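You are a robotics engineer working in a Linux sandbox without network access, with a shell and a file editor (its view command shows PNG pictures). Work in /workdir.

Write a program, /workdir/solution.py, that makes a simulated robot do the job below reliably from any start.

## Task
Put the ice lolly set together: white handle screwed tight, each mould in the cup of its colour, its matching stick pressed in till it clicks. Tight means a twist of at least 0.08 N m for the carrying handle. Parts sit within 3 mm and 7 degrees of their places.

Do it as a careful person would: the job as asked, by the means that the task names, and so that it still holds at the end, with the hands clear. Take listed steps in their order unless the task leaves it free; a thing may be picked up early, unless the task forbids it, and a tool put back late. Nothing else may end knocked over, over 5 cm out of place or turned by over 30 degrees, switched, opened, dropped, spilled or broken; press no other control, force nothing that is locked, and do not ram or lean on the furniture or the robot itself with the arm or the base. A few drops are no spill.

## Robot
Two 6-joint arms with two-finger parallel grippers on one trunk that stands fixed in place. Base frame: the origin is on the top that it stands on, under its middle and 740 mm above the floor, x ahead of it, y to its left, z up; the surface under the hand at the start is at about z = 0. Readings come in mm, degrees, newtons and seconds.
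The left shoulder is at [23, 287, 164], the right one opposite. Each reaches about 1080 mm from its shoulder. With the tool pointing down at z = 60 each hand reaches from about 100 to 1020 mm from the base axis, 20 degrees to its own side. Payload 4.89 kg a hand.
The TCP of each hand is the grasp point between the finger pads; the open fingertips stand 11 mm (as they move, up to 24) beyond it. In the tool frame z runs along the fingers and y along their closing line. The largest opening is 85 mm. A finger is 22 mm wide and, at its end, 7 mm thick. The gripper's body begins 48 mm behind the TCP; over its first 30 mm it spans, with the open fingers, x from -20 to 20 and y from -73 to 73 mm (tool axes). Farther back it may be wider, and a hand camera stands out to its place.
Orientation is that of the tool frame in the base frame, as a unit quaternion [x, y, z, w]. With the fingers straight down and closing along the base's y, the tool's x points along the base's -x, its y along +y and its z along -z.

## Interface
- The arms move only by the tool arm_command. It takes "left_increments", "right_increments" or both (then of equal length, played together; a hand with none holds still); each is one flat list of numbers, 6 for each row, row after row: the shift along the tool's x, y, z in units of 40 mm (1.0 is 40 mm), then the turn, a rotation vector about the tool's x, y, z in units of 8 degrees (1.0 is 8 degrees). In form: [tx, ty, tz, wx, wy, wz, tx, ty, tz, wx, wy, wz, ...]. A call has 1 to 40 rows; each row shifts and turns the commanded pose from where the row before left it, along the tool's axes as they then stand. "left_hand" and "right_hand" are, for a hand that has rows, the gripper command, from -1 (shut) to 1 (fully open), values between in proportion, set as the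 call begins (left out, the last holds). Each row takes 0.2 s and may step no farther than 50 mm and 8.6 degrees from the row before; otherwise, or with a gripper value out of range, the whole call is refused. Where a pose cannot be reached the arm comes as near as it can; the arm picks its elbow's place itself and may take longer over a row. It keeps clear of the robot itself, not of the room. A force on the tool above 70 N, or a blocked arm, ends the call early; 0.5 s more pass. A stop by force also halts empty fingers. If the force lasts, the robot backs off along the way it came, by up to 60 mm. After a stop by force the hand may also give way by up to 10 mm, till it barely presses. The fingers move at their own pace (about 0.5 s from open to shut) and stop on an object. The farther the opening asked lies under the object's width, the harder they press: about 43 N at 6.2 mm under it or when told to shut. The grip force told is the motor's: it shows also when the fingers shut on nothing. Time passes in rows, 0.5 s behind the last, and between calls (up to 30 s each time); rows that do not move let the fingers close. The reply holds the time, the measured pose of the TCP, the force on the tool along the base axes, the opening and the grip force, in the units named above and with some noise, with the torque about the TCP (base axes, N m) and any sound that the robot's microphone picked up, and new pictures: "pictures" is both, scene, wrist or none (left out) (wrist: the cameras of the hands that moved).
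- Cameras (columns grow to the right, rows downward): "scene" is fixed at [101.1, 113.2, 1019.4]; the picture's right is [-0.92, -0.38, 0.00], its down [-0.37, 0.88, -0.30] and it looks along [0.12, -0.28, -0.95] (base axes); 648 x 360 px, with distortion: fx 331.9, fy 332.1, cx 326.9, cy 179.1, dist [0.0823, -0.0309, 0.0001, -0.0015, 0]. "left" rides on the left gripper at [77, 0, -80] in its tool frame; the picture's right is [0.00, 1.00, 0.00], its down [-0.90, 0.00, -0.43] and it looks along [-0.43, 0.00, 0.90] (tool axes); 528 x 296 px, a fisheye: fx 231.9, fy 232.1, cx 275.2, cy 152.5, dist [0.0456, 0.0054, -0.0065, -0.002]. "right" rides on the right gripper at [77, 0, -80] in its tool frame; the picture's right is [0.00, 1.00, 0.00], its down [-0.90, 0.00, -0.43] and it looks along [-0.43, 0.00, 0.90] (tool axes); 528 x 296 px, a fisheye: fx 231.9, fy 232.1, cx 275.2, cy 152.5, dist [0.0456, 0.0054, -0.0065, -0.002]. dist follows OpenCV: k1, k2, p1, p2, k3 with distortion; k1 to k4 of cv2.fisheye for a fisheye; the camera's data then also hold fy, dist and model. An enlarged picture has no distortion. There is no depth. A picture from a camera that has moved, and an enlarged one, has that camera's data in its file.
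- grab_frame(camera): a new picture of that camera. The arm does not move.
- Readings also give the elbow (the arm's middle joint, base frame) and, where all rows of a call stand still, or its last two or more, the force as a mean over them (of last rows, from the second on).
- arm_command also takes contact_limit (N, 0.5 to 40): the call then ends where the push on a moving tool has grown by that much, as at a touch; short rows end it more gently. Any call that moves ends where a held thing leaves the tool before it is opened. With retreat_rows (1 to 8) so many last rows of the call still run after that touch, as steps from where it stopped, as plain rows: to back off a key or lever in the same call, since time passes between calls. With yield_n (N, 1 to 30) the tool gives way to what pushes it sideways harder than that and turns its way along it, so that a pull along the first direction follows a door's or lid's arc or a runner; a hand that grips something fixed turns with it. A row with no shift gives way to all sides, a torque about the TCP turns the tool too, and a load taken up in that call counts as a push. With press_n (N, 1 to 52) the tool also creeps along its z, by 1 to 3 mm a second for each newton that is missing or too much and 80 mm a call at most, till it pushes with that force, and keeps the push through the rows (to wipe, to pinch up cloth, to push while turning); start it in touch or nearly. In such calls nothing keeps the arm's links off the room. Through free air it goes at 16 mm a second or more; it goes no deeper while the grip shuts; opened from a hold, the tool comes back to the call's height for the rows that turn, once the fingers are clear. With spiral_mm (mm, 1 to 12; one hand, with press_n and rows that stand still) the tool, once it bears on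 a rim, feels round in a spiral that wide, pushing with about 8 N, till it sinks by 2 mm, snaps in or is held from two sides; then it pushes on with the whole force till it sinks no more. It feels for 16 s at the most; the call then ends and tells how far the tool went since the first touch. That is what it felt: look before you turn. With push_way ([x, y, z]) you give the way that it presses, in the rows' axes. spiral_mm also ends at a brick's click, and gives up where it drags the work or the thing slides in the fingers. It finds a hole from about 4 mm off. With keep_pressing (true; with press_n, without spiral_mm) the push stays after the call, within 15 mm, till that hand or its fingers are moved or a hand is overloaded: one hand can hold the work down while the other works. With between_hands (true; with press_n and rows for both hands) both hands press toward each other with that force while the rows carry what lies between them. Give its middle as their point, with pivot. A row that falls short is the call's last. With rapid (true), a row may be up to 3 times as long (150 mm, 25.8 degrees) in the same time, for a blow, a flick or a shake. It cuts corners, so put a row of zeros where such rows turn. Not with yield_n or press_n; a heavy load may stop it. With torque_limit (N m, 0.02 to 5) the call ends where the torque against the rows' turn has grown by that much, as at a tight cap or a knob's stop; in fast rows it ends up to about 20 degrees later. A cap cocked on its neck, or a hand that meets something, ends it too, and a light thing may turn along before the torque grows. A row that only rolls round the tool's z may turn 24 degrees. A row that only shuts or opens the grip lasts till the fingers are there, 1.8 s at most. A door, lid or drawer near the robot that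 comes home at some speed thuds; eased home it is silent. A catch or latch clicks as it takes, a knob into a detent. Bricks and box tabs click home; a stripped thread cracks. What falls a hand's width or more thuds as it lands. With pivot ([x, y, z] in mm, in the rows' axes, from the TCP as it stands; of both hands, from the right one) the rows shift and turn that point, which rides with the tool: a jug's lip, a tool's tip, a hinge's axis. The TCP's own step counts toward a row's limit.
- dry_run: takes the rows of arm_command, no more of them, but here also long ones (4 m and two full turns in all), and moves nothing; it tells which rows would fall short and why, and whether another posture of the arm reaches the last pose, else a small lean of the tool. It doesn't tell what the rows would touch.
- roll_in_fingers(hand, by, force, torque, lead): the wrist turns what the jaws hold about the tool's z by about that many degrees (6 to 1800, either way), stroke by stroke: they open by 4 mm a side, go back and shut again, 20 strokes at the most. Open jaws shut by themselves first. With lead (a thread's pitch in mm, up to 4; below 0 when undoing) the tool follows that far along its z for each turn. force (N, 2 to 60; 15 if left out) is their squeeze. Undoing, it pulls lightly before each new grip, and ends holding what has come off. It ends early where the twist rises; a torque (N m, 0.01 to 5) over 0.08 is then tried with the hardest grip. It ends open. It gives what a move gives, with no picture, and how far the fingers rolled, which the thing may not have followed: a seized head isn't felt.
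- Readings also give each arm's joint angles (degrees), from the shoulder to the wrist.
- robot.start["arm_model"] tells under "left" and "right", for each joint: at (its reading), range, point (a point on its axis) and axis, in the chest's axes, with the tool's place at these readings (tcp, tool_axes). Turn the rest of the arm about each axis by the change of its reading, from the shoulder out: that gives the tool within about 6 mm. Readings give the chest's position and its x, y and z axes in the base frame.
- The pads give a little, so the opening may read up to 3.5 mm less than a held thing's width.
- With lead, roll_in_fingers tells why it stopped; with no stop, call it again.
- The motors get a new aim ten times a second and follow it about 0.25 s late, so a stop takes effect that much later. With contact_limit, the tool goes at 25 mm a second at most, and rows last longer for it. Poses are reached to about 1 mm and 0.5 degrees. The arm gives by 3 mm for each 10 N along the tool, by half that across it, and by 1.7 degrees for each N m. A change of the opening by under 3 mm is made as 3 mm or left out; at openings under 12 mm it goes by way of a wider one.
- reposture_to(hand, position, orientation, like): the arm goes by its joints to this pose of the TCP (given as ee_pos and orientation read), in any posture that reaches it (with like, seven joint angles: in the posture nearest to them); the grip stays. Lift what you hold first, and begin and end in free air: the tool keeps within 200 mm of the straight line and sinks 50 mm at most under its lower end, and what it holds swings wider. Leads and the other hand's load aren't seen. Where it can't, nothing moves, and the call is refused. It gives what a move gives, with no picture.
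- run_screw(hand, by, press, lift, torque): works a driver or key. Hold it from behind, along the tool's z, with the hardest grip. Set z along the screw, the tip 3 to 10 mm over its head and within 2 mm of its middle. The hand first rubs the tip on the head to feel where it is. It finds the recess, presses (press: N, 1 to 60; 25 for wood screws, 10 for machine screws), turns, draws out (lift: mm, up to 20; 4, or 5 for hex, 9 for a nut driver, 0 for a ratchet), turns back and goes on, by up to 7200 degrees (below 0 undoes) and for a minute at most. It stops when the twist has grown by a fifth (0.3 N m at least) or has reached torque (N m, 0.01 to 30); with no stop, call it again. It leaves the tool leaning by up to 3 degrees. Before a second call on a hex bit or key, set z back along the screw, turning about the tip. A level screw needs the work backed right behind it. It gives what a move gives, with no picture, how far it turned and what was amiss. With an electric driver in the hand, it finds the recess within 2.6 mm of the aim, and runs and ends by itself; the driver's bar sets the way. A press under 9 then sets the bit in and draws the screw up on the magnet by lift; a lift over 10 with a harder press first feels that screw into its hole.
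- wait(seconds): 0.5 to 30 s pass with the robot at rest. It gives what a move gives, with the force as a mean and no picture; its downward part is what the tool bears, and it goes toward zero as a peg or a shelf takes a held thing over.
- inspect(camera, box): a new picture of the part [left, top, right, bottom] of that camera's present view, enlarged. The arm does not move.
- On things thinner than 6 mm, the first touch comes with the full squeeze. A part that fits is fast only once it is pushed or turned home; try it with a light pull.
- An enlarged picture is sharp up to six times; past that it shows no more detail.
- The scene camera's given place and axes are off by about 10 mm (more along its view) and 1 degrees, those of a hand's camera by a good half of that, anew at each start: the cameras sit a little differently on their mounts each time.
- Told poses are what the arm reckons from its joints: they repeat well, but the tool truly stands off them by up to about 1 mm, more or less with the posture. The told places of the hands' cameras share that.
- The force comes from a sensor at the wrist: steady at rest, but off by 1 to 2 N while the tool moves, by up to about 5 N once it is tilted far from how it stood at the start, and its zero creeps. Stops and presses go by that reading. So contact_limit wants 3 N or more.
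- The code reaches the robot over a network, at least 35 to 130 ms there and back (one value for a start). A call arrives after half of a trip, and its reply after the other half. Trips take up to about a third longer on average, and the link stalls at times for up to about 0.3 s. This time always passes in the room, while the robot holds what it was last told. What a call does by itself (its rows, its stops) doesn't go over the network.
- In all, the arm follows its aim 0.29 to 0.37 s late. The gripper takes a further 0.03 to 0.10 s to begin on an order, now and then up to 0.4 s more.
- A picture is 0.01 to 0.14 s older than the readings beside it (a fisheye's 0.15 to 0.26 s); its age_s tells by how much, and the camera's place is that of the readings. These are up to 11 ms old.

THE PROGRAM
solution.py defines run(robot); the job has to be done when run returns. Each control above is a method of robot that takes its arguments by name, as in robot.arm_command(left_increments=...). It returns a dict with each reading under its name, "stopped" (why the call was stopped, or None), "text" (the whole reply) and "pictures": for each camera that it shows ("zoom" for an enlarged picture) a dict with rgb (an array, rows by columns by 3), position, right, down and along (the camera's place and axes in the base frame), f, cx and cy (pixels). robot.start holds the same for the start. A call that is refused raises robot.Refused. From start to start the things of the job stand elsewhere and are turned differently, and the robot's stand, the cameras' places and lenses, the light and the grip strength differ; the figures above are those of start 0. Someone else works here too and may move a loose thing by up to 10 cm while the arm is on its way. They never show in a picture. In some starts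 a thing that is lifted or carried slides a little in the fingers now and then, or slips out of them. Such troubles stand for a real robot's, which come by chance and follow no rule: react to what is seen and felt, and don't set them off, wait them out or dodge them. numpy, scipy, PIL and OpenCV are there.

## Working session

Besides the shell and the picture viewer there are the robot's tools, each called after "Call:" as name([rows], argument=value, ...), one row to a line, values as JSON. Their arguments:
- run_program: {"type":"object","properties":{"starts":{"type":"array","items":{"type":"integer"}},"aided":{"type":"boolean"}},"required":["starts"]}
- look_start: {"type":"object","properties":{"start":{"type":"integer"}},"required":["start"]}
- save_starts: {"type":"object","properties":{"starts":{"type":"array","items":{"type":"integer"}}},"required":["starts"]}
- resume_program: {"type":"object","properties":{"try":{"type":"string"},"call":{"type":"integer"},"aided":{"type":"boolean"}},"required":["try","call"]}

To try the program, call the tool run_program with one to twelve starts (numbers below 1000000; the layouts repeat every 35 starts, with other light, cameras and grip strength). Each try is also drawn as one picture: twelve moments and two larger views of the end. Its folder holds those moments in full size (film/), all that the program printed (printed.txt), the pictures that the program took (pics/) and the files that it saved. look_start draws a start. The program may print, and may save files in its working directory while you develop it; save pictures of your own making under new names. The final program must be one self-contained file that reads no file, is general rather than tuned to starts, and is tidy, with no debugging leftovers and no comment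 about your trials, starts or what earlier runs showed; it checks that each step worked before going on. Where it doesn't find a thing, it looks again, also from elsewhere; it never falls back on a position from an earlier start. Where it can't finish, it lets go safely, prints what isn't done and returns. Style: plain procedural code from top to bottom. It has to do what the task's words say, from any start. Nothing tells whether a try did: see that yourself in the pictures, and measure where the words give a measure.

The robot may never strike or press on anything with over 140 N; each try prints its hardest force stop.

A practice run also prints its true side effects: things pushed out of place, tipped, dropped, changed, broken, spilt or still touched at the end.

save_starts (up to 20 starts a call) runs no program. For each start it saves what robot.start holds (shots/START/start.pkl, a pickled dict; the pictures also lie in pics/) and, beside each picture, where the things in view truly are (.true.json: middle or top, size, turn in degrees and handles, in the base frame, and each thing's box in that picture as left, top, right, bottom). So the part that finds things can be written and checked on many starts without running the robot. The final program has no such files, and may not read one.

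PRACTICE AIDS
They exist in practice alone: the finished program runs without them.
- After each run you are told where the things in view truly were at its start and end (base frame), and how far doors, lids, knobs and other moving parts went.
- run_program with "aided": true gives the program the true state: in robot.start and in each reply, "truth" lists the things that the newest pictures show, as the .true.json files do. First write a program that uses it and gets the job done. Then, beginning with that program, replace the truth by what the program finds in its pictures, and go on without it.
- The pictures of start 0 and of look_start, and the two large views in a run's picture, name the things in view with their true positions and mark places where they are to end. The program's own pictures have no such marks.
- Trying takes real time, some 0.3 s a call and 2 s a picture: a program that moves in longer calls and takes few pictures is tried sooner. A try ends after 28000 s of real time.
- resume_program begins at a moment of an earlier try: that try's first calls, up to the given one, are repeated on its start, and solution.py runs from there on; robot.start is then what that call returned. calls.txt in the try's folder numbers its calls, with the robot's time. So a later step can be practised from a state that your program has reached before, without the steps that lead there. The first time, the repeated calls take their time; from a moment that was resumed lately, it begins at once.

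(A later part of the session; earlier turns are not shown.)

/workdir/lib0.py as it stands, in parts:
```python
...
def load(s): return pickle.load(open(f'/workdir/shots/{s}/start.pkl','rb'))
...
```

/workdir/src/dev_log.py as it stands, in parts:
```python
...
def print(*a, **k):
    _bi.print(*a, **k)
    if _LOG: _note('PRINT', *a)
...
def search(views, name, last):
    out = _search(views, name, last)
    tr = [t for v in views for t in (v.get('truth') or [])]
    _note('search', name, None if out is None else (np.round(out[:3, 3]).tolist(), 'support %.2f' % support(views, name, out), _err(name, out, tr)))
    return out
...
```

```bash
cd /workdir; cat src/dev_log.py src/dev_truth.py; cat t12.py; cat sm.py lg.py; ls runs | tail -15
```

```text
import pickle as _pk, time as _time, builtins as _bi, copy as _cp, inspect as _ins, traceback as _tb
_LOG = []
def _note(*a):
    if _LOG: _bi.print('   #', *a, file=_LOG[0].f, flush=True)
def print(*a, **k):
    _bi.print(*a, **k)
    if _LOG: _note('PRINT', *a)
class Log:
    def __init__(s, robot):
        s.r = robot; s.start = robot.start; s.Refused = robot.Refused; s.n = 0; s.f = open('log.txt', 'w'); s.t0 = _time.time()
        s.truth = robot.start.get('truth'); s.vf = open('views.pkl', 'wb'); _LOG.append(s)
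        _pk.dump({k: v for k, v in robot.start.items() if k != 'pictures'}, open('start.pkl', 'wb'))
    def __getattr__(s, name):
        def call(**kw):
            out = getattr(s.r, name)(**kw); s.n += 1
            if out.get('pictures'): s.truth = out.get('truth')
            args = {k: (len(v) // 6 if k.endswith('increments') else np.round(v, 2).tolist() if not isinstance(v, str) else v) for k, v in kw.items()}
            hands = [h for h in HANDS if h + '_increments' in kw or kw.get('hand') == h] or (HANDS if name == 'wait' else [])
            txt = ' '.join(f"{h[0]}:{out[h+'_ee_pos']} F{out[h+'_wrist_force']} T{out[h+'_ft_torque']} w{out[h+'_width']} g{out[h+'_grip_force']} j6={out[h+'_joint angles'][6]}" for h in hands if h + '_ee_pos' in out)
            known = ('t', 'chest', 'left_', 'right_', 'left joints', 'right joints', 'pictures', 'truth')
            extra = [l for l in out['text'].split('\n') if not l.startswith(known) or l.startswith(('the', 'tu', 'to'))]
            who = [f.function for f in _ins.stack(0)[1:6] if f.function not in ('follow', 'run', '<listcomp>', '<module>')]
            _bi.print(s.n, round(_time.time() - s.t0), out.get('t', ''), '<'.join(who[:3]), name if name != 'arm_command' else '', args, txt, 'STOP ' + str(out['stopped']) if out['stopped'] else '', extra if name not in ('inspect', 'grab_frame') and extra else '', file=s.f, flush=True)
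            if out.get('t', 0) > _LIMIT: raise TimeoutError('dev limit')
            return out
        return call
_make_view = make_view
def make_view(hand, data):
    v = _make_view(hand, data)
    if _LOG:
        L = _LOG[0]
        _pk.dump({**{k: x for k, x in v.items() if k in ('hand', 'told', 'dist', 'focal', 'centre')}, 'n': L.n, 'truth': L.truth,
                  'cameras': {h: {k: x for k, x in c.items() if k != 'lens'} for h, c in cameras.items()}, 'things': dict(things), 'held': dict(held), 'done': set(done),
                  'now': {k: x for k, x in now.items() if k not in ('pictures', 'truth', 'arm_model', 'text')},
                  'who': [f.function for f in _ins.stack(0)[1:5]]}, L.vf); L.vf.flush()
        v['n'] = L.n; v['truth'] = L.truth
    return v
def _err(name, pose, truth):
    T = truth_things(truth or [])
    if name not in T: return ''
    if name == 'stand': return f"err {np.round(pose[:2, 3] - T[name][:2, 3], 1).tolist()} yaw {step_between(T[name], pose)[1][2]:.1f}"
    return f"err {np.round(pose[:3, 3] - T[name][:3, 3], 1).tolist()} tilt {np.degrees(np.arccos(np.clip(pose[2, 2], -1, 1))):.1f}/{np.degrees(np.arccos(T[name][2, 2])):.1f}"
_fit = fit
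def fit(views, name, pose, *a, **k):
    out = _fit(views, name, pose, *a, **k)
    who = _ins.stack(0)[1].function
    if who not in ('settle', '<listcomp>', 'find_in_hand', 'in_place', 'look_at_stand'):
        m, s = out[:3, 3] - pose[:3, 3], step_between(pose, out)[1]
        _note('fit', who, name, 'moved', np.round(m, 1).tolist(), np.round(s, 1).tolist(), 'support %.2f' % support(views, name, out), _err(name, out, views[-1].get('truth')))
    return out
_search = search
def search(views, name, last):
    out = _search(views, name, last)
    tr = [t for v in views for t in (v.get('truth') or [])]
    _note('search', name, None if out is None else (np.round(out[:3, 3]).tolist(), 'support %.2f' % support(views, name, out), _err(name, out, tr)))
    return out
_assemble = assemble
def assemble(robot, name):
    _note('=========== assemble', name)
    return _assemble(robot, name)
_find_in_hand = find_in_hand
def find_in_hand(views, hand):
    before = held[hand][1]
    out = _find_in_hand(views, hand)
    name, ih = held[hand]
    _note('in hand', out, name, np.round(ih[:3, 3], 1).tolist(), 'moved', np.round(ih[:3, 3] - before[:3, 3], 1).tolist(), '%.1f' % angle(ih[:3, 2], before[:3, 2]), 'support %.2f' % support(views, name, held_pose(hand)), _err(name, held_pose(hand), _LOG[0].truth))
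    return out
_in_place = in_place
def in_place(views, name):
    out = _in_place(views, name)
    _note('in place', out, name, 'support %.2f' % support(views, name, _fit(views, name, place(name), (1,) * 6, reaches=(3, 2, 1))), _err(name, place(name), [t for v in views for t in (v.get('truth') or [])]))
    return out
_LIMIT = 1700
_look_at_stand = look_at_stand
def look_at_stand(robot, hand, points):
    before = things['stand']; views = _look_at_stand(robot, hand, points); m, s = step_between(before, things['stand'])
    _note('stand moved', np.round(m[:2], 1).tolist(), '%.1f' % s[2], 'support %.2f' % support(views, 'stand', things['stand']), _err('stand', things['stand'], views[0].get('truth')))
    return views
_run = run
def run(robot):
    L = Log(robot)
    try:
        _run(L)
    except Exception as e:
        _note(_tb.format_exc()); _bi.print('CRASH', repr(e))
    _bi.print('calls', L.n, 't', now['t'], 'real', round(_time.time() - L.t0))


def truth_pose(t):
    yaw, tilt = np.radians(t['yaw']), np.radians(t['tilt'])
    if t['tilt'] < 5 or t['name'] in ('leaflet', 'stick holder', 'lolly stand'):
        return shift(*t['centre']) @ turn(z=t['yaw'])
    return frame(t['centre'], [np.cos(yaw) * np.sin(tilt), np.sin(yaw) * np.sin(tilt), np.cos(tilt)], UP)


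def truth_things(lst):
    out = {}
    for t in lst:
        n = t['name']; P = truth_pose(t)
        if n == 'leaflet':
            if t['centre'][1] > 300: continue
            P = shift(t['centre'][0], t['centre'][1], 0) @ turn(z=t['yaw'] + 90) @ shift(-96.5) @ turn(y=36)
        elif n == 'stick holder': n = 'holder'; P[2, 3] = 0
        elif n == 'lolly stand': n = 'stand'; P[2, 3] = 0
        elif n == 'carrying handle': n = 'white handle'
        elif 'lolly' in n: n = n.replace('lolly ', '')
        else: continue
        out[n] = P
    return out
# offline planning test: stub robot, true poses
exec(open('dv.py').read())
import json, lib0, sys, traceback
cv2.setNumThreads(1)
class Stub:
    class Refused(Exception): pass
def setq(hand,q):
    P=tool_at(hand,q); now[hand+'_ee_pos']=P[:3,3].tolist(); now[hand+'_orientation']=Rotation.from_matrix(P[:3,:3]).as_quat().tolist()
    now[hand+'_joint angles']=np.insert(q,2,0).tolist()
STAT={}
def follow(robot,hand,poses,rest=1,**o):
    now['stopped']=None; now['text']=''
    STAT['rows']+=len(poses)+rest+3
    for P in poses:
        q,g=solve(hand,[P],joints(hand))
        if not g[0]: STAT['notes'].append(f'unreach {hand} {np.round(P[:3,3])} {np.round(q[0])} {[f.name for f in traceback.extract_stack()[-4:-1]]}')
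        setq(hand,q[0])
        if 'contact_limit' in o and hand in held and height_over_seat(hand)<(6 if kind(held[hand][0])=='handle' else 0) and held_by_top(held[hand][1]): now['stopped']='touch'; clicked.add(held[hand][0]); break
    if hand+'_hand' in o: now[hand+'_width']=(o[hand+'_hand']+1)*42.5
    return now['stopped']
_grip=grip
def set_opening(robot,hand,w):
    STAT['rows']+=6
    now[hand+'_width']=w if w else STAT['w']; now[hand+'_grip_force']=0 if w else 40
    return now[hand+'_width']
def grip(robot,hand,name,pose):
    ih=inv(tool_pose(hand))@pose; spot=np.dot([0,0,10]-ih[:3,3],ih[:3,2])
    STAT['w']={'mould':35,'stick':18 if spot>0 else 4,'handle':29 if spot>25 else 14}[kind(name)]
    return _grip(robot,hand,name,pose)
def close_view(*a): STAT['pics']+=1; return None
def wide_view(*a): STAT['pics']+=1; return None
def fit(views,name,pose,*a,**k): return pose
def support(*a): return 1
def screw_tight(*a): return True
def why(hand,q,width,load):
    c,r,link=robot_spheres(hand,q[None],width,load); c=c[0]; f=link>=2; o={}
    g=(c[:,2]-r)*np.where((link==7)|(r<7),6,1); g[~f]=999; o['table']=(g.min(),link[g.argmin()])
    for n,p in things.items():
        g=distance_to(n,p,c)-r; g[~f]=999; o[n]=(g.min(),link[g.argmin()])
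    o['self']=(gap_between(c[link>=5],r[link>=5],c[link<=2],r[link<=2]),0); o['self3']=(gap_between(c[link>=6],r[link>=6],c[link==3],r[link==3]),0)
    t,tr,_=robot_spheres(OTHER[hand],joints(OTHER[hand])[None],now[OTHER[hand]+'_width'],held.get(OTHER[hand])); o['other']=(gap_between(c[f],r[f],t[0],tr),0)
    return [(k,round(float(v[0]),1),int(v[1])) for k,v in sorted(o.items(),key=lambda kv:kv[1][0])[:2]]
_plan=plan_route
def plan_route(hand,goal):
    t=time.time(); r=_plan(hand,goal); STAT['tr']=STAT.get('tr',0)+time.time()-t
    if len(r):
        q=np.vstack([between(hand,a,b,15.) for a,b in zip(r,r[1:])]); w,l=now[hand+'_width'],held.get(hand); c=gaps_to_all(hand,q,w,l).min(axis=1)
        if c.min()<min(5,c[0]-1,c[-1]-1): STAT['notes'].append(f'   narrow {hand} {c.min():.0f} ends {c[0]:.0f} {c[-1]:.0f} {why(hand,q[c.argmin()],w,l)} n {len(r)}')
    else:
        a=joints(hand); w,l=now[hand+'_width'],held.get(hand)
        STAT['notes'].append(f"  route {hand} {np.round(a)} {np.round(tool_at(hand,a)[:3,3])} {why(hand,a,w,l)} -> {np.round(goal)} {np.round(tool_at(hand,goal)[:3,3])} {why(hand,goal,w,l)}")
        q=between(hand,a,goal,15.); c=clearance(hand,q,w,l); STAT['notes'].append(f"     direct {np.round(c).astype(int).tolist()} {why(hand,q[c.argmin()],w,l)}")
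    return r
_choose=choose_grasp
def in_reach(*a): return True
def choose_grasp(robot,name):
    try: r=_choose(robot,name)
    except Failed:
        pose=things[name]; axis=pose[:3,2]
        for hand in HANDS:
          for lean in (0,28):
           for heading in ((0,) if lean==0 else (0,90,180,270)):
            ap=(turn(z=heading+np.degrees(np.arctan2(axis[1],axis[0])))@turn(y=lean))[:3,:3]@-UP
            for flip in (0,180):
                spot,op=SIDE_GRASPS[kind(name)][0]
                G=frame(pose[:3,3]+spot*axis,ap,axis+1e-3*pose[:3,0])@shift(z=-15)@turn(z=flip)
                q,g=solve(hand,[G])
                if np.abs(tool_at(hand,q[0])-G).max()<1: STAT['notes'].append(f"     {hand} lean {lean} {heading} flip {flip} {g[0]} {np.round(q[0])} {why(hand,q[0],op,None)}")
        raise
    G=things[name]@r[1]
    q=solve(r[0],[G])[0][0]; w=why(r[0],q,r[2],None); sg=gaps_to_all(r[0],q[None],r[2])[0,-3]+14
    if sg<24 or angle(G[:3,2],-UP)>35 or r[2] not in (24,30,32,44,48): STAT['notes'].append(f'   tight {name} {np.round(things[name][:3,3])} {r[0]} lean {angle(G[:3,2],-UP):.0f} spot {(r[1]@shift(z=15))[2,3]:.0f} open {r[2]} self {sg:.0f} {w}')
    if VERB: STAT['notes'].append(f"   {name} {np.round(things[name][:3,3])} {r[0]} lean {angle(G[:3,2],-UP):.0f} spot {(r[1]@shift(z=15))[2,3]:.0f} gap {rate(r[0],[[G]],r[2],ignore=[name])[0]:.0f}")
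    return r
VERB=os.environ.get('VERB')
def one(s):
    st=lib0.load(s); now.clear(); now.update(st); load_arms(st); things.clear(); held.clear(); done.clear(); load_cameras(st)
    STAT.update(rows=0,pics=0,notes=[],tr=0)
    T=truth_things(lib0.truth(s)); t0=time.time()
    things.update(room=np.eye(4), walls=shift(760, -535), leaflet=shift(455) @ turn(y=36))
    R=Stub()
    for hand in HANDS: slide(R, hand, shift(z=max(0, 350 - tool_pose(hand)[2, 3])) @ tool_pose(hand), step=45)
    n=[len(tour(R,h,SURVEY[h])) for h in HANDS]
    things.update(T); things['walls']=shift(760,min(-540,json.load(open('edges.json'))[str(s)])-7)
    miss=[p for p in PARTS+['stand','holder','leaflet'] if p not in T]
    for name in PARTS:
        if name not in T: done.add(name); things[name]=place(name); continue
        try: assemble(R,name)
        except Failed as e:
            STAT['notes'].append(f'FAIL {name} {np.round(T[name][:3,3])} {e} {[f.name for f in traceback.extract_tb(e.__traceback__)]}'); held.clear(); done.add(name); things[name]=place(name)
            for h in HANDS: setq(h,solve(h,[PARK[h]])[0][0])
    return f"{s} views {n} missing {miss} sim {STAT['rows']*0.2:.0f} pics {STAT['pics']} cpu {time.time()-t0:.0f} route {STAT['tr']:.0f}"+''.join('\n    '+x for x in STAT['notes'])
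if __name__=='__main__':
    from multiprocessing import Pool
    with Pool(2) as p:
        for r in p.imap(one,[int(a) for a in sys.argv[1:]] or lib0.starts()): print(r,flush=True)
# sm.py PREFIX : summary of runs
import sys,glob,re
for d in sorted(glob.glob(f'/workdir/runs/{sys.argv[1]}*')):
    try: L=open(d+'/log.txt').read().split('\n')
    except OSError: continue
    print(d.split('/')[-1],len(L))
    for i,l in enumerate(L):
        if 'PRINT' in l or 'Error' in l: print('   ',i,l[11:170])
        elif 'spiral' in l: print('   ',i,'spiral',re.sub(r'.*?([lr]:\[[^\]]*\]).*',r'\1',l))
        elif 'out of reach' in l: print('   ',i,l.split(' ')[3],re.search(r'\(row \d+: ([^)]*)',l)[1][:70])
        elif 'STOP' in l and not re.search('changed by as much|torque grew|it sank',l): print('   ',i,l.split(' ')[3],l[l.index('STOP'):][:120])
        elif 'in hand' in l:
            m=re.search(r'moved \[(.*?)\] (\S+) support (\S+)',l)
            if 'False' in l or max(abs(float(x)) for x in m[1].split(','))>3.5 or float(m[2])>4 or float(m[3])<0.5: print('   ',i,l[5:150])
        elif 'in place' in l and float(re.search(r'support (\S+)',l)[1])<0.4: print('   ',i,l[5:120])
        elif 'stand moved' in l:
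            m=re.search(r'err \[(.*?)\] yaw (\S+)',l)
            if m and (max(abs(float(x)) for x in m[1].split(','))>2.5 or abs(float(m[2]))>3): print('   ',i,l[5:120])
        elif '# search' in l and 'None' in l: print('   ',i,l[5:100])
import sys,re
# lg.py run from to   (line numbers) compact view
L=open(f'/workdir/runs/{sys.argv[1]}/log.txt').read().split('\n')
if len(sys.argv)==2:
    for i,l in enumerate(L):
        if '=====' in l or 'PRINT' in l or 'Error' in l: print(i,l[:120])
else:
    for l in L[int(sys.argv[2]):int(sys.argv[3])]:
        if re.search(r'travel<|wide_view|close_view',l) and 'STOP' not in l and 'heard' not in l: continue
        if '# search' in l and len(sys.argv)<5: continue
        l=re.sub(r"\{'(left|right)_increments': (\d+),? ?",r'{\2 ',l); l=l.replace("'",'').replace('<assemble','').replace('contact_limit','cl').replace('look_in_hand','lih')
        l=re.sub(r'STOP stopped in row (\d+) \(\w+ hand\): (.{0,28}).*?(\[.*)?$',lambda m:f"STOP{m[1]} {m[2]} "+' '.join(re.findall(r'heard[^\],]*',m[0])),l)
        l=re.sub(r'^(\d+) \d+ ',r'\1 ',l)
        if len(sys.argv)<6: l=re.sub(r' T\[[^\]]*\]','',l); l=re.sub(r' j6=\S+','',l)
        print(l[:260])
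015_start120
016_start120
017_start120
018_start140
018_start141
018_start142
018_start146
018_start147
018_start152
018_start153
018_start155
018_start156
018_start159
018_start160
018_start162
```

```bash
cd /workdir; python lg.py 018_start160; python lg.py 018_start152; python lg.py 018_start153; cat runs/018_start160/printed.txt | tail -30 | cut -c1-300
```

```text
43    # =========== assemble white handle
56    # PRINT white handle: the right hand did not arrive (stopped in row 19 (right hand): the held thing left the tool; th
92    # =========== assemble white handle
160    # =========== assemble yellow mould
178    # PRINT yellow mould: the stand has moved
213    # =========== assemble yellow mould
232    # =========== assemble green mould
260    # =========== assemble orange mould
288    # =========== assemble pink mould
317    # =========== assemble blue mould
345    # =========== assemble purple mould
373    # =========== assemble yellow stick
385    # PRINT yellow stick: the yellow stick has left the right hand
421    # =========== assemble green stick
462    # =========== assemble orange stick
489    # PRINT orange stick: the left hand did not arrive (stopped in row 19 (left hand): the held thing left the tool; the 
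553    # =========== assemble pink stick
579    # PRINT pink stick: the left hand did not arrive (stopped in row 5 (left hand): the held thing left the tool; the com
613    # =========== assemble blue stick
653    # =========== assemble purple stick
694    # =========== assemble yellow stick
736    # =========== assemble orange stick
743    # PRINT orange stick: the orange stick is not where it was
774    # =========== assemble pink stick
815    # =========== assemble orange stick
816    # PRINT orange stick: no way to take hold of the orange stick
847    # =========== assemble orange stick
848    # PRINT orange stick: no way to take hold of the orange stick
878    # =========== assemble orange stick
879    # PRINT orange stick: no way to take hold of the orange stick
909    # =========== assemble orange stick
910    # PRINT orange stick: no way to take hold of the orange stick
941    # PRINT Not done: orange stick
43    # =========== assemble white handle
110    # =========== assemble yellow mould
143    # =========== assemble green mould
171    # =========== assemble orange mould
199    # =========== assemble pink mould
227    # =========== assemble blue mould
255    # =========== assemble purple mould
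287    # =========== assemble yellow stick
330    # =========== assemble green stick
371    # =========== assemble orange stick
389    # PRINT orange stick: the orange stick has to be taken anew
422    # =========== assemble pink stick
463    # =========== assemble blue stick
506    # =========== assemble purple stick
535    # =========== assemble orange stick
604    # PRINT The set is put together.
43    # =========== assemble white handle
54    # PRINT white handle: the white handle is not where it was
90    # =========== assemble white handle
103    # PRINT white handle: the left hand missed the white handle
139    # =========== assemble white handle
152    # PRINT white handle: the left hand missed the white handle
188    # =========== assemble white handle
201    # PRINT white handle: the left hand missed the white handle
237    # =========== assemble white handle
250    # PRINT white handle: the left hand missed the white handle
286    # =========== assemble white handle
290    # PRINT white handle: no way to take hold of the white handle
325    # =========== assemble yellow mould
354    # =========== assemble green mould
384    # =========== assemble orange mould
417    # =========== assemble pink mould
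445    # =========== assemble blue mould
473    # =========== assemble purple mould
501    # =========== assemble yellow stick
512    # PRINT yellow stick: the yellow stick has left the left hand
548    # =========== assemble green stick
588    # =========== assemble orange stick
629    # =========== assemble pink stick
670    # =========== assemble blue stick
711    # =========== assemble purple stick
752    # =========== assemble yellow stick
820    # PRINT Not done: white handle
white handle: the right hand did not arrive (stopped in row 19 (right hand): the held thing left the tool; the commanded pose is now the measured one)
yellow mould: the stand has moved
yellow stick: the yellow stick has left the right hand
orange stick: the left hand did not arrive (stopped in row 19 (left hand): the held thing left the tool; the commanded pose is now the measured one)
pink stick: the left hand did not arrive (stopped in row 5 (left hand): the held thing left the tool; the commanded pose is now the measured one)
orange stick: the orange stick is not where it was
orange stick: no way to take hold of the orange stick
orange stick: no way to take hold of the orange stick
orange stick: no way to take hold of the orange stick
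orange stick: no way to take hold of the orange stick
Not done: orange stick
calls 666 t 1549.5 real 2000
```

```bash
cd /workdir; python lg.py 018_start160 462 492; python lg.py 018_start160 490 552 s | grep search; python lg.py 018_start160 736 745;  python lg.py 018_start160 744 775 s | grep search; python lg.py 018_start152 371 392
```

```text
   # =========== assemble orange stick
334  in_reach<can_fetch<choose_grasp dry_run {16 }   [every row is in reach]
335 703.5 set_opening<pick_up  {3 right_hand: -0.44} r:[401.4, -319.0, 340.6] F[0.7, -0.1, 0.0] w24.0 g0.1  
337 707.7 slide<pick_up  {5 } r:[471.7, -264.4, 87.5] F[0.6, 0.1, 0.5] w24.0 g0.1  
   # fit pick_up orange stick moved [1.0, -0.3, 0.0] [0.2, 0.0, 0.2] support 0.90 err [-0.1, -0.2, -0.5] tilt 108.5/109.0
339 708.8 slide<pick_up  {1 } r:[471.7, -264.5, 87.5] F[0.5, 0.0, 0.3] w24.0 g0.0  
340 711.6 slide<pick_up  {10 cl: 4} r:[471.9, -264.6, 47.4] F[0.2, -0.5, 1.0] w24.0 g0.0  
341 713.3 set_opening<grip<pick_up  {3 right_hand: -1.0} r:[471.8, -264.6, 47.4] F[0.3, -0.5, 1.0] w4.1 g36.1  
342 715.1 slide<raise_hand<lift  {5 } r:[471.6, -264.5, 147.2] F[0.5, -0.4, -1.0] w4.1 g35.8  
343 717.5 set_opening<meet<hand_over  {3 left_hand: -0.11} l:[381.3, 338.2, 341.6] F[0.0, -0.1, 0.5] w37.5 g0.0  
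346 725.6 slide<meet<hand_over  {5 } l:[395.5, 212.2, 189.4] F[1.3, 1.2, 0.8] w37.5 g0.0  
   # in hand True orange stick [26.5, -0.3, 22.9] moved [-0.1, -0.3, -1.0] 0.4 support 0.84 err [-0.5, -1.0, -0.4] tilt 43.8/44.0
348 726.6 slide<hand_over  {1 } l:[396.5, 209.6, 190.6] F[1.6, 0.9, 0.4] w37.5 g0.0  
349 729.2 slide<hand_over  {9 cl: 4} l:[408.4, 186.2, 161.1] F[1.1, 0.8, 0.7] w37.5 g0.1  
350 730.7 set_opening<grip<hand_over  {3 left_hand: -1.0} l:[408.4, 186.3, 161.2] F[1.0, 0.6, 1.2] w18.1 g39.4  
351 732.3 set_opening<hand_over  {3 right_hand: -0.43} r:[434.3, 130.0, 116.6] F[0.8, 0.4, 0.8] w24.0 g0.0  
352 733.9 slide<back_off<hand_over  {4 } r:[461.0, 73.3, 147.4] F[0.0, 1.5, -0.3] w24.0 g0.0  
   # in hand True orange stick [0.9, -0.6, 43.5] moved [0.4, -0.6, 0.9] 0.9 support 0.76 err [-0.5, -2.0, -0.9] tilt 43.8/44.0
355 742.2 travel<aim<set_in  {36 } l:[489.8, 87.7, 261.4] F[1.0, 0.5, 0.4] w0.0 g31.9 STOP19 the held thing left the tool heard: thud
   # PRINT orange stick: the left hand did not arrive (stopped in row 19 (left hand): the held thing left the tool; the commanded pose is now the measured one)
356 743.8 recover<_run_code wait {seconds: 1} l:[489.7, 87.7, 261.3] F[1.1, 0.5, 0.4] w0.0 g32.5 r:[400.0, -320.0, 339.7] F[0.6, 0.0, 0.1] w24.0 g0.0  
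   # search yellow stick ([381.0, -335.0, 23.0], support 0.65, err [-0.6, 0.3, -0.5] tilt 108.5/113.0)
   # search orange stick None
   # search pink stick ([478.0, -157.0, 23.0], support 0.77, err [-0.2, -0.1, -0.5] tilt 108.5/109.0)
   # search blue stick ([191.0, -313.0, 23.0], support 0.73, err [-0.6, 0.7, -0.5] tilt 108.5/109.0)
   # search purple stick ([176.0, -5.0, 23.0], support 0.83, err [0.4, 0.4, -0.5] tilt 108.5/109.0)
   # search orange stick None
   # =========== assemble orange stick
538  in_reach<can_fetch<choose_grasp dry_run {31 }   [every row is in reach]
539 1192.6 set_opening<pick_up  {3 left_hand: -0.29} l:[270.1, -35.4, 192.9] F[-1.0, -0.2, 0.1] w29.7 g0.1  
541 1199.8 slide<pick_up  {5 } l:[364.5, 421.2, 256.2] F[-0.5, 0.3, 0.7] w29.7 g0.0  
   # fit pick_up orange stick moved [0.0, 0.0, 0.0] [0.0, -0.0, 0.0] support 0.00 err [-146.9, 38.2, 152.9] tilt 16.2/113.0
   # PRINT orange stick: the orange stick is not where it was
543 1201.4 recover<_run_code wait {seconds: 1} l:[364.4, 421.2, 256.3] F[-0.7, 0.4, 0.7] w29.7 g0.0 r:[400.9, -319.7, 340.0] F[0.4, 0.7, 1.0] w30.5 g0.0  
   # search orange stick ([425.0, 491.0, 25.0], support 0.49, err [-109.1, 102.4, 0.7] tilt 118.1/113.0)
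   # search pink stick ([341.0, 179.0, 23.0], support 0.73, err [0.7, -0.2, 0.5] tilt 108.5/107.0)
   # =========== assemble orange stick
287  in_reach<can_fetch<choose_grasp dry_run {22 }   [every row is in reach]
288 578.0 set_opening<pick_up  {3 right_hand: -0.32} r:[399.9, -320.1, 339.2] F[-0.3, 0.4, 0.0] w28.8 g0.0  [head pan, tilt: [-1.7, 67.0]]
290 583.4 slide<pick_up  {5 } r:[98.7, -240.3, 66.6] F[-2.7, 1.3, -1.6] w28.8 g0.2  [head pan, tilt: [-1.7, 67.0]]
   # fit pick_up orange stick moved [1.0, -2.6, 0.2] [0.3, -0.1, 0.1] support 0.89 err [0.0, -0.8, -0.3] tilt 108.4/109.0
292 584.5 slide<pick_up  {1 } r:[100.6, -243.2, 66.6] F[-3.1, 0.7, -1.7] w28.8 g0.1  [head pan, tilt: [-1.7, 67.0]]
293 587.2 slide<pick_up  {10 cl: 4} r:[102.2, -275.9, 41.3] F[-2.6, 1.8, -1.6] w28.8 g0.0  [head pan, tilt: [-1.7, 67.0]]
294 588.7 set_opening<grip<pick_up  {3 right_hand: -1.0} r:[102.3, -276.0, 41.3] F[-2.6, 2.2, -1.9] w4.1 g29.6  [head pan, tilt: [-1.7, 67.0]]
295 590.2 slide<raise_hand<lift  {4 } r:[102.5, -275.7, 121.3] F[-3.0, 1.4, -2.3] w4.1 g30.4  [head pan, tilt: [-1.7, 67.0]]
297 601.1 slide<put_down<meet  {3 } r:[399.8, -359.8, 68.9] F[-0.2, 0.6, 0.9] w4.1 g30.0  [head pan, tilt: [-1.7, 67.0]]
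298 604.3 slide<put_down<meet  {14 cl: 3} r:[400.4, -359.8, 26.6] F[0.0, 0.0, 1.1] w4.1 g29.8 STOP13 the force on the tool change 
299 605.8 set_opening<let_go<put_down  {3 right_hand: -0.32} r:[400.4, -359.8, 26.6] F[-0.1, 0.2, 0.1] w28.8 g0.0  [head pan, tilt: [-1.7, 67.0]]
300 607.1 slide<back_off<put_down  {3 } r:[399.8, -359.7, 66.3] F[-0.4, 0.0, -0.2] w28.8 g0.0  [head pan, tilt: [-1.7, 67.0]]
301 609.0 slide<raise_hand<put_down  {6 } r:[399.9, -359.4, 206.3] F[0.0, 0.2, -0.8] w28.8 g0.0  [head pan, tilt: [-1.7, 67.0]]
   # PRINT orange stick: the orange stick has to be taken anew
302 610.6 recover<_run_code wait {seconds: 1} l:[381.8, 339.9, 338.9] F[0.1, -0.4, -0.3] w29.5 g0.0 r:[400.0, -359.4, 206.2] F[0.2, -0.2, -0.7] w28.8 g0.1  [head pan, tilt: [-1.7, 67.0]]
```

```bash
cd /workdir; ls runs/018_start160 runs/018_start160/film; cat t14.py vw.py; cat runs/018_start160/calls.txt | sed -n '353,358p' | cut -c1-300
```

```text
runs/018_start160:
calls.txt
film
film.png
log.txt
pics
printed.txt
solution.py
start.pkl
views.pkl

runs/018_start160/film:
00_0s.png
01_48s.png
02_107s.png
03_174s.png
04_242s.png
05_339s.png
06_484s.png
07_673s.png
08_963s.png
09_1125s.png
10_1330s.png
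11_1550s.png
exec(open('vw.py').read())
vs=load_run(sys.argv[1]); ims=[]
for n in map(int,sys.argv[2:]):
    v=use(next(v for v in vs if v['n']==n))
    ims.append(show(v,[(a,tool_pose(h)@b) for h,(a,b) in held.items()] if os.environ.get('D') else [],size=int(os.environ.get('S',396))))
grid(ims,int(os.environ.get('C',4)))
exec(open('dv.py').read())
import sys
def load_run(run):
    """views of a full run, lazily with pictures; sets up arms and cameras"""
    d=f'/workdir/runs/{run}'; st=load_start(d); now.clear(); now.update(st); load_arms(st)
    vs=[]
    with open(d+'/views.pkl','rb') as f:
        while True:
            try: vs.append(pickle.load(f))
            except EOFError: break
    pics=sorted((p for p in glob.glob(d+'/pics/*.png') if re.search(r'\d+_(left|right|zoom)\.png$',p)),key=lambda p:(int(os.path.basename(p).split('_')[0]),p))
    assert len(pics)>=len(vs),(len(pics),len(vs))
    for v,p in zip(vs,pics): v['file']=p
    return vs
def use(v):
    """restore the program's state at that view"""
    v=dict(v); v['rgb']=cv2.imread(v['file'])[:,:,::-1].copy()
    now.update(v['now']); things.clear(); things.update(v['things']); held.clear(); held.update(v['held']); done.clear(); done.update(v['done'])
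    for h,c in v['cameras'].items(): cameras[h]=dict(c)
    v['T']=truth_things(v['truth'] or [])
    return v
def show(v,items,size=396):
    im=draw(v,items); im=cv2.resize(im,None,fx=size/max(im.shape),fy=size/max(im.shape),interpolation=cv2.INTER_AREA)
    cv2.putText(im,f"{v['n']} {v['who'][2] if len(v['who'])>2 else ''}",(3,12),0,0.45,(255,0,0),1); return im
353 737.7 s arm_command
354 737.8 s inspect
355 742.2 s arm_command
356 743.8 s wait
357 748.4 s arm_command
358 748.5 s grab_frame
```

View /workdir/runs/018_start160/film/11_1550s.png

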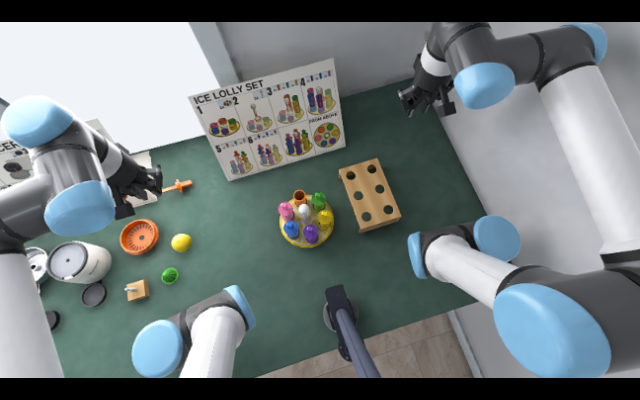

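```bash
cd /workdir; cat > t23.py <<'E'
# slips: where dropped, where landed (truth of later views)
import sys,glob,re,pickle,numpy as np
for d in sorted(glob.glob(f'/workdir/runs/{sys.argv[1]}*')):
    try: L=open(d+'/log.txt').read().split('\n')
    except OSError: continue
    vs=[]
    with open(d+'/views.pkl','rb') as f:
        while True:
            try: vs.append(pickle.load(f))
            except EOFError: break
    name=None
    for i,l in enumerate(L):
        if '=== assemble' in l: name=l.split('assemble ')[1]
        if 'held thing left' in l and 'PRINT' not in l:
            n=int(l.split(' ')[0]); pos=re.search(r'[lr]:(\[[^\]]*\])',l)[1]
            tn='carrying handle' if 'handle' in name else name.replace(' ',' lolly ')
            land=next((t for v in vs if v['n']>n+4 for t in (v['truth'] or []) if t['name']==tn),None)
            print(d[-3:],name,l.split(' ')[3],pos,re.search(r'row \d+',l)[0],re.search(r"increments': (\d+)",l)[1],'->',land and (land['centre'],land['tilt']))
E
python t23.py 018; python lg.py 018_start153 90 104
```

```text
140 yellow mould travel<tour<look_round [335.2, 65.4, 326.4] row 6 27 -> ([405.0, 88.0, 17.0], 88)
142 purple mould slide<lift<assemble [387.4, 189.9, 107.7] row 1 1 -> ([386.0, 183.0, 41.0], 0)
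142 pink stick slide<raise_hand<lift [400.4, -179.8, 136.1] row 5 5 -> ([419.0, -144.0, 24.0], 112)
146 pink stick travel<aim<set_in [469.8, -31.5, 446.5] row 21 32 -> ([380.0, -77.0, 23.0], 110)
153 yellow stick slide<raise_hand<lift [452.3, 145.3, 145.5] row 5 5 -> ([452.0, 122.0, 23.0], 107)
155 green stick travel<aim<set_in [403.6, 232.2, 215.7] row 9 31 -> ([390.0, 217.0, 24.0], 113)
160 white handle travel<meet<hand_over [421.8, 65.1, 183.5] row 19 22 -> ([410.0, 41.0, 15.0], 90)
160 yellow stick slide<raise_hand<lift [327.8, -322.7, 146.4] row 5 5 -> ([382.0, -335.0, 24.0], 113)
160 orange stick travel<aim<set_in [489.8, 87.7, 261.4] row 19 36 -> ([534.0, 389.0, 24.0], 113)
160 pink stick travel<aim<set_in [404.3, 242.9, 214.2] row 5 16 -> ([340.0, 179.0, 23.0], 107)
   # =========== assemble white handle
59  in_reach<can_fetch<choose_grasp dry_run {31 }   [every row is in reach]
60 159.1 set_opening<pick_up  {3 left_hand: 0.2} l:[381.3, 340.3, 337.8] F[0.1, -1.0, 0.1] w51.2 g0.0  
62 166.4 slide<pick_up  {5 } l:[174.0, 279.8, 63.8] F[0.3, 0.3, 0.0] w51.2 g0.0  
   # fit pick_up white handle moved [1.8, -0.9, -0.2] [0.1, -0.0, 0.0] support 0.76 err [4.3, -0.9, 0.8] tilt 90.9/90.0
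64 167.6 slide<pick_up  {1 } l:[176.6, 279.1, 64.1] F[0.3, 0.3, -0.3] w51.2 g0.1  
65 170.4 slide<pick_up  {10 cl: 4} l:[157.9, 282.0, 27.8] F[0.2, -0.1, 0.0] w51.2 g0.0  
66 172.0 set_opening<grip<pick_up  {3 left_hand: -1.0} l:[158.3, 281.8, 28.8] F[-0.3, 0.5, 3.6] w33.2 g41.1  
67 173.6 set_opening<pick_up  {3 left_hand: 0.2} l:[158.2, 281.5, 27.9] F[-0.1, 0.1, -0.3] w51.2 g0.0  
68 175.0 slide<back_off<pick_up  {3 } l:[176.2, 278.8, 63.8] F[-0.3, 0.3, -0.4] w51.2 g0.1  
   # PRINT white handle: the left hand missed the white handle
```

```bash
cd /workdir; for s in 140 141 147 160 162; do echo $s; grep -E "screw_tight" runs/018_start$s/log.txt | grep -vE "slide<|set_opening" | sed -E "s/^([0-9]+) [0-9]+ //; s/<screw_tight<assemble//; s/'(left|right)_increments'/n/; s/F\[[^]]*\]//; s/STOP stopped in (row [0-9]+).*/STOP \1/" | cut -c1-170 | tail -9; grep -m1 -A0 "stand moved" <(sed -n '/screw_tight/,$p' runs/018_start$s/log.txt); done
```

```text
140
188.1 twist  {n: 19, 'press_n': 8, 'torque_limit': 0.15} l:[276.2, -113.8, 139.3]  T[0.15, 0.11, 0.02] w29.3 g28.7 j6=-164.9  
195.4 twist  {n: 16} l:[277.2, -108.0, 139.7]  T[0.03, 0.05, 0.0] w43.7 g0.0 j6=170.5  
196.6 screw_tight<assemble<assemble wait {'seconds': 0.5} l:[277.2, -108.0, 139.7]  T[-0.01, 0.07, -0.01] w43.7 g0.1 j6=170.4 r:[400.5, -320.8, 339.2] F[-0.1, 0.3, 0.3] T
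202.4 twist  {n: 19, 'press_n': 8, 'torque_limit': 0.15} l:[277.7, -107.9, 138.2]  T[-0.03, 0.02, -0.09] w29.6 g28.9 j6=-144.6 STOP row 18
209.3 twist  {n: 16} l:[277.2, -110.6, 144.1]  T[0.04, 0.04, -0.02] w44.1 g0.2 j6=169.6  
210.5 screw_tight<assemble<assemble wait {'seconds': 0.5} l:[277.2, -110.6, 144.1]  T[0.05, 0.09, -0.01] w44.1 g0.0 j6=169.6 r:[400.5, -320.8, 339.2] F[0.2, 0.4, 0.5] T[-
214.2 twist  {n: 6, 'press_n': 12} l:[277.7, -110.9, 144.7]  T[0.04, 0.18, 0.09] w29.6 g28.7 j6=163.1  
216.2 twist  {n: 6, 'press_n': 12} l:[277.6, -110.7, 144.6]  T[0.02, 0.13, 0.12] w29.6 g29.3 j6=155.9  
218.3 twist  {n: 6, 'press_n': 12} l:[277.8, -111.0, 144.3]  T[0.03, 0.0, 0.41] w30.0 g28.9 j6=149.7  
   # stand moved [0.4, -0.2] 6.9 support 0.61 err [-0.1, 0.4] yaw 34.6
141
167.9 twist  {n: 19, 'press_n': 8, 'torque_limit': 0.15} r:[307.4, -12.1, 138.7]  T[-0.05, -0.06, 0.01] w29.3 g43.4 j6=165.2  
174.9 twist  {n: 16} r:[310.0, -10.1, 140.9]  T[-0.08, 0.01, -0.01] w44.4 g0.0 j6=-170.2  
176.0 screw_tight<assemble<assemble wait {'seconds': 0.5} l:[380.5, 339.7, 339.8]  T[0.04, 0.01, 0.0] w34.8 g0.0 j6=-9.9 r:[310.0, -10.1, 141.0] F[0.3, 0.4, -0.5] T[-0.07
181.6 twist  {n: 19, 'press_n': 8, 'torque_limit': 0.15} r:[309.6, -10.1, 138.9]  T[-0.17, 0.17, -0.07] w28.7 g44.1 j6=142.4 STOP row 18
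188.0 twist  {n: 15} r:[308.6, -11.1, 143.5]  T[-0.04, 0.0, -0.01] w44.4 g0.1 j6=-170.0  
189.1 screw_tight<assemble<assemble wait {'seconds': 0.5} l:[380.5, 339.7, 339.8]  T[0.01, 0.01, 0.0] w34.8 g0.1 j6=-9.9 r:[308.6, -11.1, 143.6] F[-0.2, 0.1, 0.5] T[-0.02
192.6 twist  {n: 6, 'press_n': 12} r:[308.7, -12.0, 142.8]  T[-0.17, 0.1, 0.11] w29.6 g43.2 j6=-163.3  
194.5 twist  {n: 6, 'press_n': 12} r:[308.8, -12.0, 142.8]  T[-0.13, 0.09, 0.13] w29.6 g43.0 j6=-156.3  
196.5 twist  {n: 6, 'press_n': 12} r:[309.1, -11.8, 142.6]  T[-0.2, -0.11, 0.33] w29.6 g42.7 j6=-149.8  
   # stand moved [0.6, -0.5] -4.6 support 0.63 err [0.1, 0.4] yaw 14.6
147
213.7 twist  {n: 19, 'press_n': 8, 'torque_limit': 0.15} r:[303.0, -46.7, 139.8]  T[0.0, 0.13, 0.03] w29.6 g26.8 j6=165.0  
220.6 twist  {n: 16} r:[297.2, -48.0, 139.7]  T[0.0, 0.0, 0.0] w43.9 g0.0 j6=-170.3  
221.7 screw_tight<assemble<assemble wait {'seconds': 0.5} l:[379.8, 339.4, 340.5]  T[-0.07, 0.02, -0.01] w34.3 g0.0 j6=-10.0 r:[297.2, -48.0, 139.7] F[0.3, 0.3, 0.6] T[-0
227.3 twist  {n: 19, 'press_n': 8, 'torque_limit': 0.15} r:[297.7, -47.5, 137.0]  T[-0.07, 0.05, -0.08] w29.6 g26.7 j6=143.5 STOP row 18
233.8 twist  {n: 16} r:[299.6, -47.9, 143.5]  T[0.01, 0.02, -0.01] w43.9 g0.1 j6=-170.2  
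234.8 screw_tight<assemble<assemble wait {'seconds': 0.5} l:[379.8, 339.5, 340.5]  T[-0.11, 0.01, -0.01] w34.3 g0.0 j6=-10.0 r:[299.7, -47.9, 143.5] F[0.2, 0.3, 0.1] T[-0
238.3 twist  {n: 6, 'press_n': 12} r:[299.5, -47.8, 143.6]  T[-0.08, 0.03, 0.13] w29.6 g27.3 j6=-163.4  
240.2 twist  {n: 6, 'press_n': 12} r:[299.4, -47.7, 143.5]  T[0.0, 0.02, 0.13] w29.6 g26.5 j6=-156.3  
242.1 twist  {n: 6, 'press_n': 12} r:[299.8, -47.4, 143.2]  T[0.12, -0.1, 0.38] w29.6 g26.8 j6=-149.9  
   # stand moved [0.2, -1.1] -0.6 support 0.70 err [-2.0, -0.4] yaw 27.9
160
249.6 twist  {n: 16} l:[300.3, 16.3, 139.7]  T[-0.05, -0.08, 0.02] w44.8 g0.1 j6=169.8  
250.7 screw_tight<assemble<assemble wait {'seconds': 0.5} l:[300.3, 16.4, 139.7]  T[-0.08, -0.09, 0.02] w44.8 g0.1 j6=169.8 r:[401.4, -320.5, 338.9] F[0.4, 0.7, -0.5] T[-
256.2 twist  {n: 19, 'press_n': 8, 'torque_limit': 0.15} l:[300.3, 15.8, 137.8]  T[-0.14, 0.05, 0.0] w28.9 g40.4 j6=-136.2 STOP row 18
262.7 twist  {n: 15} l:[300.3, 16.0, 143.4]  T[-0.1, -0.04, 0.01] w44.3 g0.2 j6=169.8  
263.7 screw_tight<assemble<assemble wait {'seconds': 0.5} l:[300.3, 16.1, 143.4]  T[-0.12, -0.03, 0.01] w44.3 g0.1 j6=169.8 r:[401.4, -320.5, 338.9] F[0.6, 0.4, -0.4] T[-
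267.2 twist  {n: 6, 'press_n': 12} l:[300.5, 16.1, 143.5]  T[0.11, 0.05, 0.08] w28.9 g39.9 j6=163.1  
269.2 twist  {n: 6, 'press_n': 12} l:[300.6, 16.1, 143.4]  T[0.06, 0.06, 0.15] w28.9 g39.7 j6=156.2  
271.1 twist  {n: 6, 'press_n': 12} l:[300.7, 16.0, 143.4]  T[-0.01, 0.08, 0.15] w28.9 g39.8 j6=149.4  
273.1 twist  {n: 6, 'press_n': 12} l:[300.7, 15.6, 143.0]  T[0.04, 0.09, 0.78] w29.2 g39.8 j6=143.4  
   # stand moved [-0.4, 0.9] 3.7 support 0.63 err [0.1, -0.0] yaw 33.7
162
170.3 twist  {n: 19, 'press_n': 8, 'torque_limit': 0.15} l:[292.5, -39.3, 138.6]  T[0.05, 0.02, 0.02] w29.6 g22.3 j6=-165.0  
177.3 twist  {n: 16} l:[294.2, -41.7, 140.5]  T[0.04, -0.07, -0.01] w43.9 g0.0 j6=169.9  
178.4 screw_tight<assemble<assemble wait {'seconds': 0.5} l:[294.2, -41.7, 140.4]  T[0.03, -0.03, -0.01] w43.9 g0.0 j6=169.8 r:[400.5, -319.0, 340.9] F[-0.2, 0.4, 0.0] T[
183.9 twist  {n: 19, 'press_n': 8, 'torque_limit': 0.15} l:[294.4, -41.9, 138.4]  T[-0.01, 0.07, -0.11] w29.2 g21.8 j6=-128.9 STOP row 17
190.3 twist  {n: 15} l:[294.3, -41.0, 143.7]  T[0.05, 0.04, 0.0] w43.6 g0.1 j6=170.0  
191.5 screw_tight<assemble<assemble wait {'seconds': 0.5} l:[294.2, -41.0, 143.7]  T[0.06, 0.01, 0.0] w43.6 g0.2 j6=169.9 r:[400.5, -319.0, 340.9] F[0.1, 0.4, 0.0] T[-0.0
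194.9 twist  {n: 6, 'press_n': 12} l:[293.7, -40.9, 143.3]  T[0.06, 0.1, 0.1] w29.6 g21.3 j6=163.3  
196.8 twist  {n: 6, 'press_n': 12} l:[293.8, -40.9, 143.3]  T[0.13, 0.1, 0.11] w29.6 g21.9 j6=156.2  
198.7 twist  {n: 6, 'press_n': 12} l:[294.0, -41.5, 142.6]  T[0.05, 0.11, 0.27] w29.6 g21.6 j6=149.6  
   # stand moved [2.2, 0.0] -7.3 support 0.65 err [-0.3, -1.0] yaw 11.6
```

```bash
cd /workdir; for s in 140 160 162; do echo $s; grep -E "screw_tight" runs/018_start$s/log.txt | grep -E "press_n|set_opening<screw" | sed -E "s/^([0-9]+) [0-9]+ //; s/<screw_tight<assemble//; s/'(left|right)_increments'/n/; s/STOP stopped in (row [0-9]+)/STOP \1/" | cut -c1-330 | tail -8; done; grep -h -i -E "handle|stand" runs/018_start160/printed.txt | head; ls runs/018_start160/pics | head -3
```

```text
140
190.2 set_opening  {n: 3, 'left_hand': 0.04} l:[276.1, -114.1, 139.1] F[0.2, 0.3, 0.0] T[-0.03, 0.05, -0.01] w43.7 g0.0 j6=-164.9  
198.2 set_opening  {n: 3, 'left_hand': -1.0} l:[277.0, -108.2, 140.1] F[0.5, 0.3, 0.5] T[-0.06, 0.08, 0.0] w29.6 g29.2 j6=170.4  
202.4 twist  {n: 19, 'press_n': 8, 'torque_limit': 0.15} l:[277.7, -107.9, 138.2] F[0.7, -1.4, 1.6] T[-0.03, 0.02, -0.09] w29.6 g28.9 j6=-144.6 STOP row 18 (left hand): the torque grew by the amount asked; the commanded pose is now the measured one ['stopped in row 18 (left hand): the torque grew by the amount asked; the command
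204.1 set_opening  {n: 3, 'left_hand': 0.04} l:[277.3, -107.5, 137.8] F[0.5, 0.4, -0.3] T[-0.06, 0.07, -0.01] w44.1 g0.1 j6=-142.8  
212.1 set_opening  {n: 3, 'left_hand': -1.0} l:[277.5, -110.6, 144.8] F[1.1, -0.3, 2.5] T[0.04, 0.06, -0.03] w29.6 g29.1 j6=169.9  
214.2 twist  {n: 6, 'press_n': 12} l:[277.7, -110.9, 144.7] F[-0.3, 2.6, 12.3] T[0.04, 0.18, 0.09] w29.6 g28.7 j6=163.1  
216.2 twist  {n: 6, 'press_n': 12} l:[277.6, -110.7, 144.6] F[1.0, 0.2, 11.4] T[0.02, 0.13, 0.12] w29.6 g29.3 j6=155.9  
218.3 twist  {n: 6, 'press_n': 12} l:[277.8, -111.0, 144.3] F[-0.6, 0.4, 13.6] T[0.03, 0.0, 0.41] w30.0 g28.9 j6=149.7  
160
252.2 set_opening  {n: 3, 'left_hand': -1.0} l:[300.1, 16.2, 139.7] F[-2.0, -0.6, 0.4] T[0.01, -0.09, 0.02] w28.9 g39.6 j6=169.8  
256.2 twist  {n: 19, 'press_n': 8, 'torque_limit': 0.15} l:[300.3, 15.8, 137.8] F[1.5, 0.0, 0.8] T[-0.14, 0.05, 0.0] w28.9 g40.4 j6=-136.2 STOP row 18 (left hand): the torque grew by the amount asked; the commanded pose is now the measured one ['stopped in row 18 (left hand): the torque grew by the amount asked; the commanded po
257.8 set_opening  {n: 3, 'left_hand': 0.04} l:[299.8, 15.1, 137.6] F[-0.2, 0.6, 0.3] T[-0.06, -0.02, 0.02] w44.3 g0.1 j6=-132.4  
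265.3 set_opening  {n: 3, 'left_hand': -1.0} l:[300.3, 16.2, 143.6] F[-0.1, 1.3, 1.6] T[-0.06, -0.04, 0.06] w28.9 g40.0 j6=169.9  
267.2 twist  {n: 6, 'press_n': 12} l:[300.5, 16.1, 143.5] F[-2.6, 2.4, 13.3] T[0.11, 0.05, 0.08] w28.9 g39.9 j6=163.1  
269.2 twist  {n: 6, 'press_n': 12} l:[300.6, 16.1, 143.4] F[-2.5, 2.8, 14.0] T[0.06, 0.06, 0.15] w28.9 g39.7 j6=156.2  
271.1 twist  {n: 6, 'press_n': 12} l:[300.7, 16.0, 143.4] F[-2.5, 3.2, 13.4] T[-0.01, 0.08, 0.15] w28.9 g39.8 j6=149.4  
273.1 twist  {n: 6, 'press_n': 12} l:[300.7, 15.6, 143.0] F[0.0, 1.5, 12.9] T[0.04, 0.09, 0.78] w29.2 g39.8 j6=143.4  
162
172.3 set_opening  {n: 3, 'left_hand': 0.04} l:[292.6, -39.2, 138.5] F[-0.3, -0.1, -0.1] T[0.01, -0.03, -0.01] w43.9 g0.1 j6=-165.0  
179.9 set_opening  {n: 3, 'left_hand': -1.0} l:[294.3, -41.7, 140.4] F[-0.2, 0.0, -0.1] T[-0.08, -0.1, -0.01] w29.2 g21.1 j6=169.9  
183.9 twist  {n: 19, 'press_n': 8, 'torque_limit': 0.15} l:[294.4, -41.9, 138.4] F[-1.2, -0.6, 0.8] T[-0.01, 0.07, -0.11] w29.2 g21.8 j6=-128.9 STOP row 17 (left hand): the torque grew by the amount asked; the commanded pose is now the measured one ['stopped in row 17 (left hand): the torque grew by the amount asked; the command
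185.4 set_opening  {n: 3, 'left_hand': 0.04} l:[294.6, -41.8, 138.4] F[0.5, -0.1, -0.1] T[0.02, 0.07, -0.01] w43.9 g0.1 j6=-129.0  
193.0 set_opening  {n: 3, 'left_hand': -1.0} l:[293.8, -41.3, 143.6] F[-1.1, -0.7, 0.4] T[0.06, -0.03, 0.0] w29.6 g21.6 j6=170.0  
194.9 twist  {n: 6, 'press_n': 12} l:[293.7, -40.9, 143.3] F[-2.8, 2.3, 12.1] T[0.06, 0.1, 0.1] w29.6 g21.3 j6=163.3  
196.8 twist  {n: 6, 'press_n': 12} l:[293.8, -40.9, 143.3] F[-2.6, 1.9, 12.1] T[0.13, 0.1, 0.11] w29.6 g21.9 j6=156.2  
198.7 twist  {n: 6, 'press_n': 12} l:[294.0, -41.5, 142.6] F[-2.3, 1.7, 11.8] T[0.05, 0.11, 0.27] w29.6 g21.6 j6=149.6  
white handle: the right hand did not arrive (stopped in row 19 (right hand): the held thing left the tool; the commanded pose is now the measured one)
yellow mould: the stand has moved
000_left.json
000_left.png
000_right.json
```

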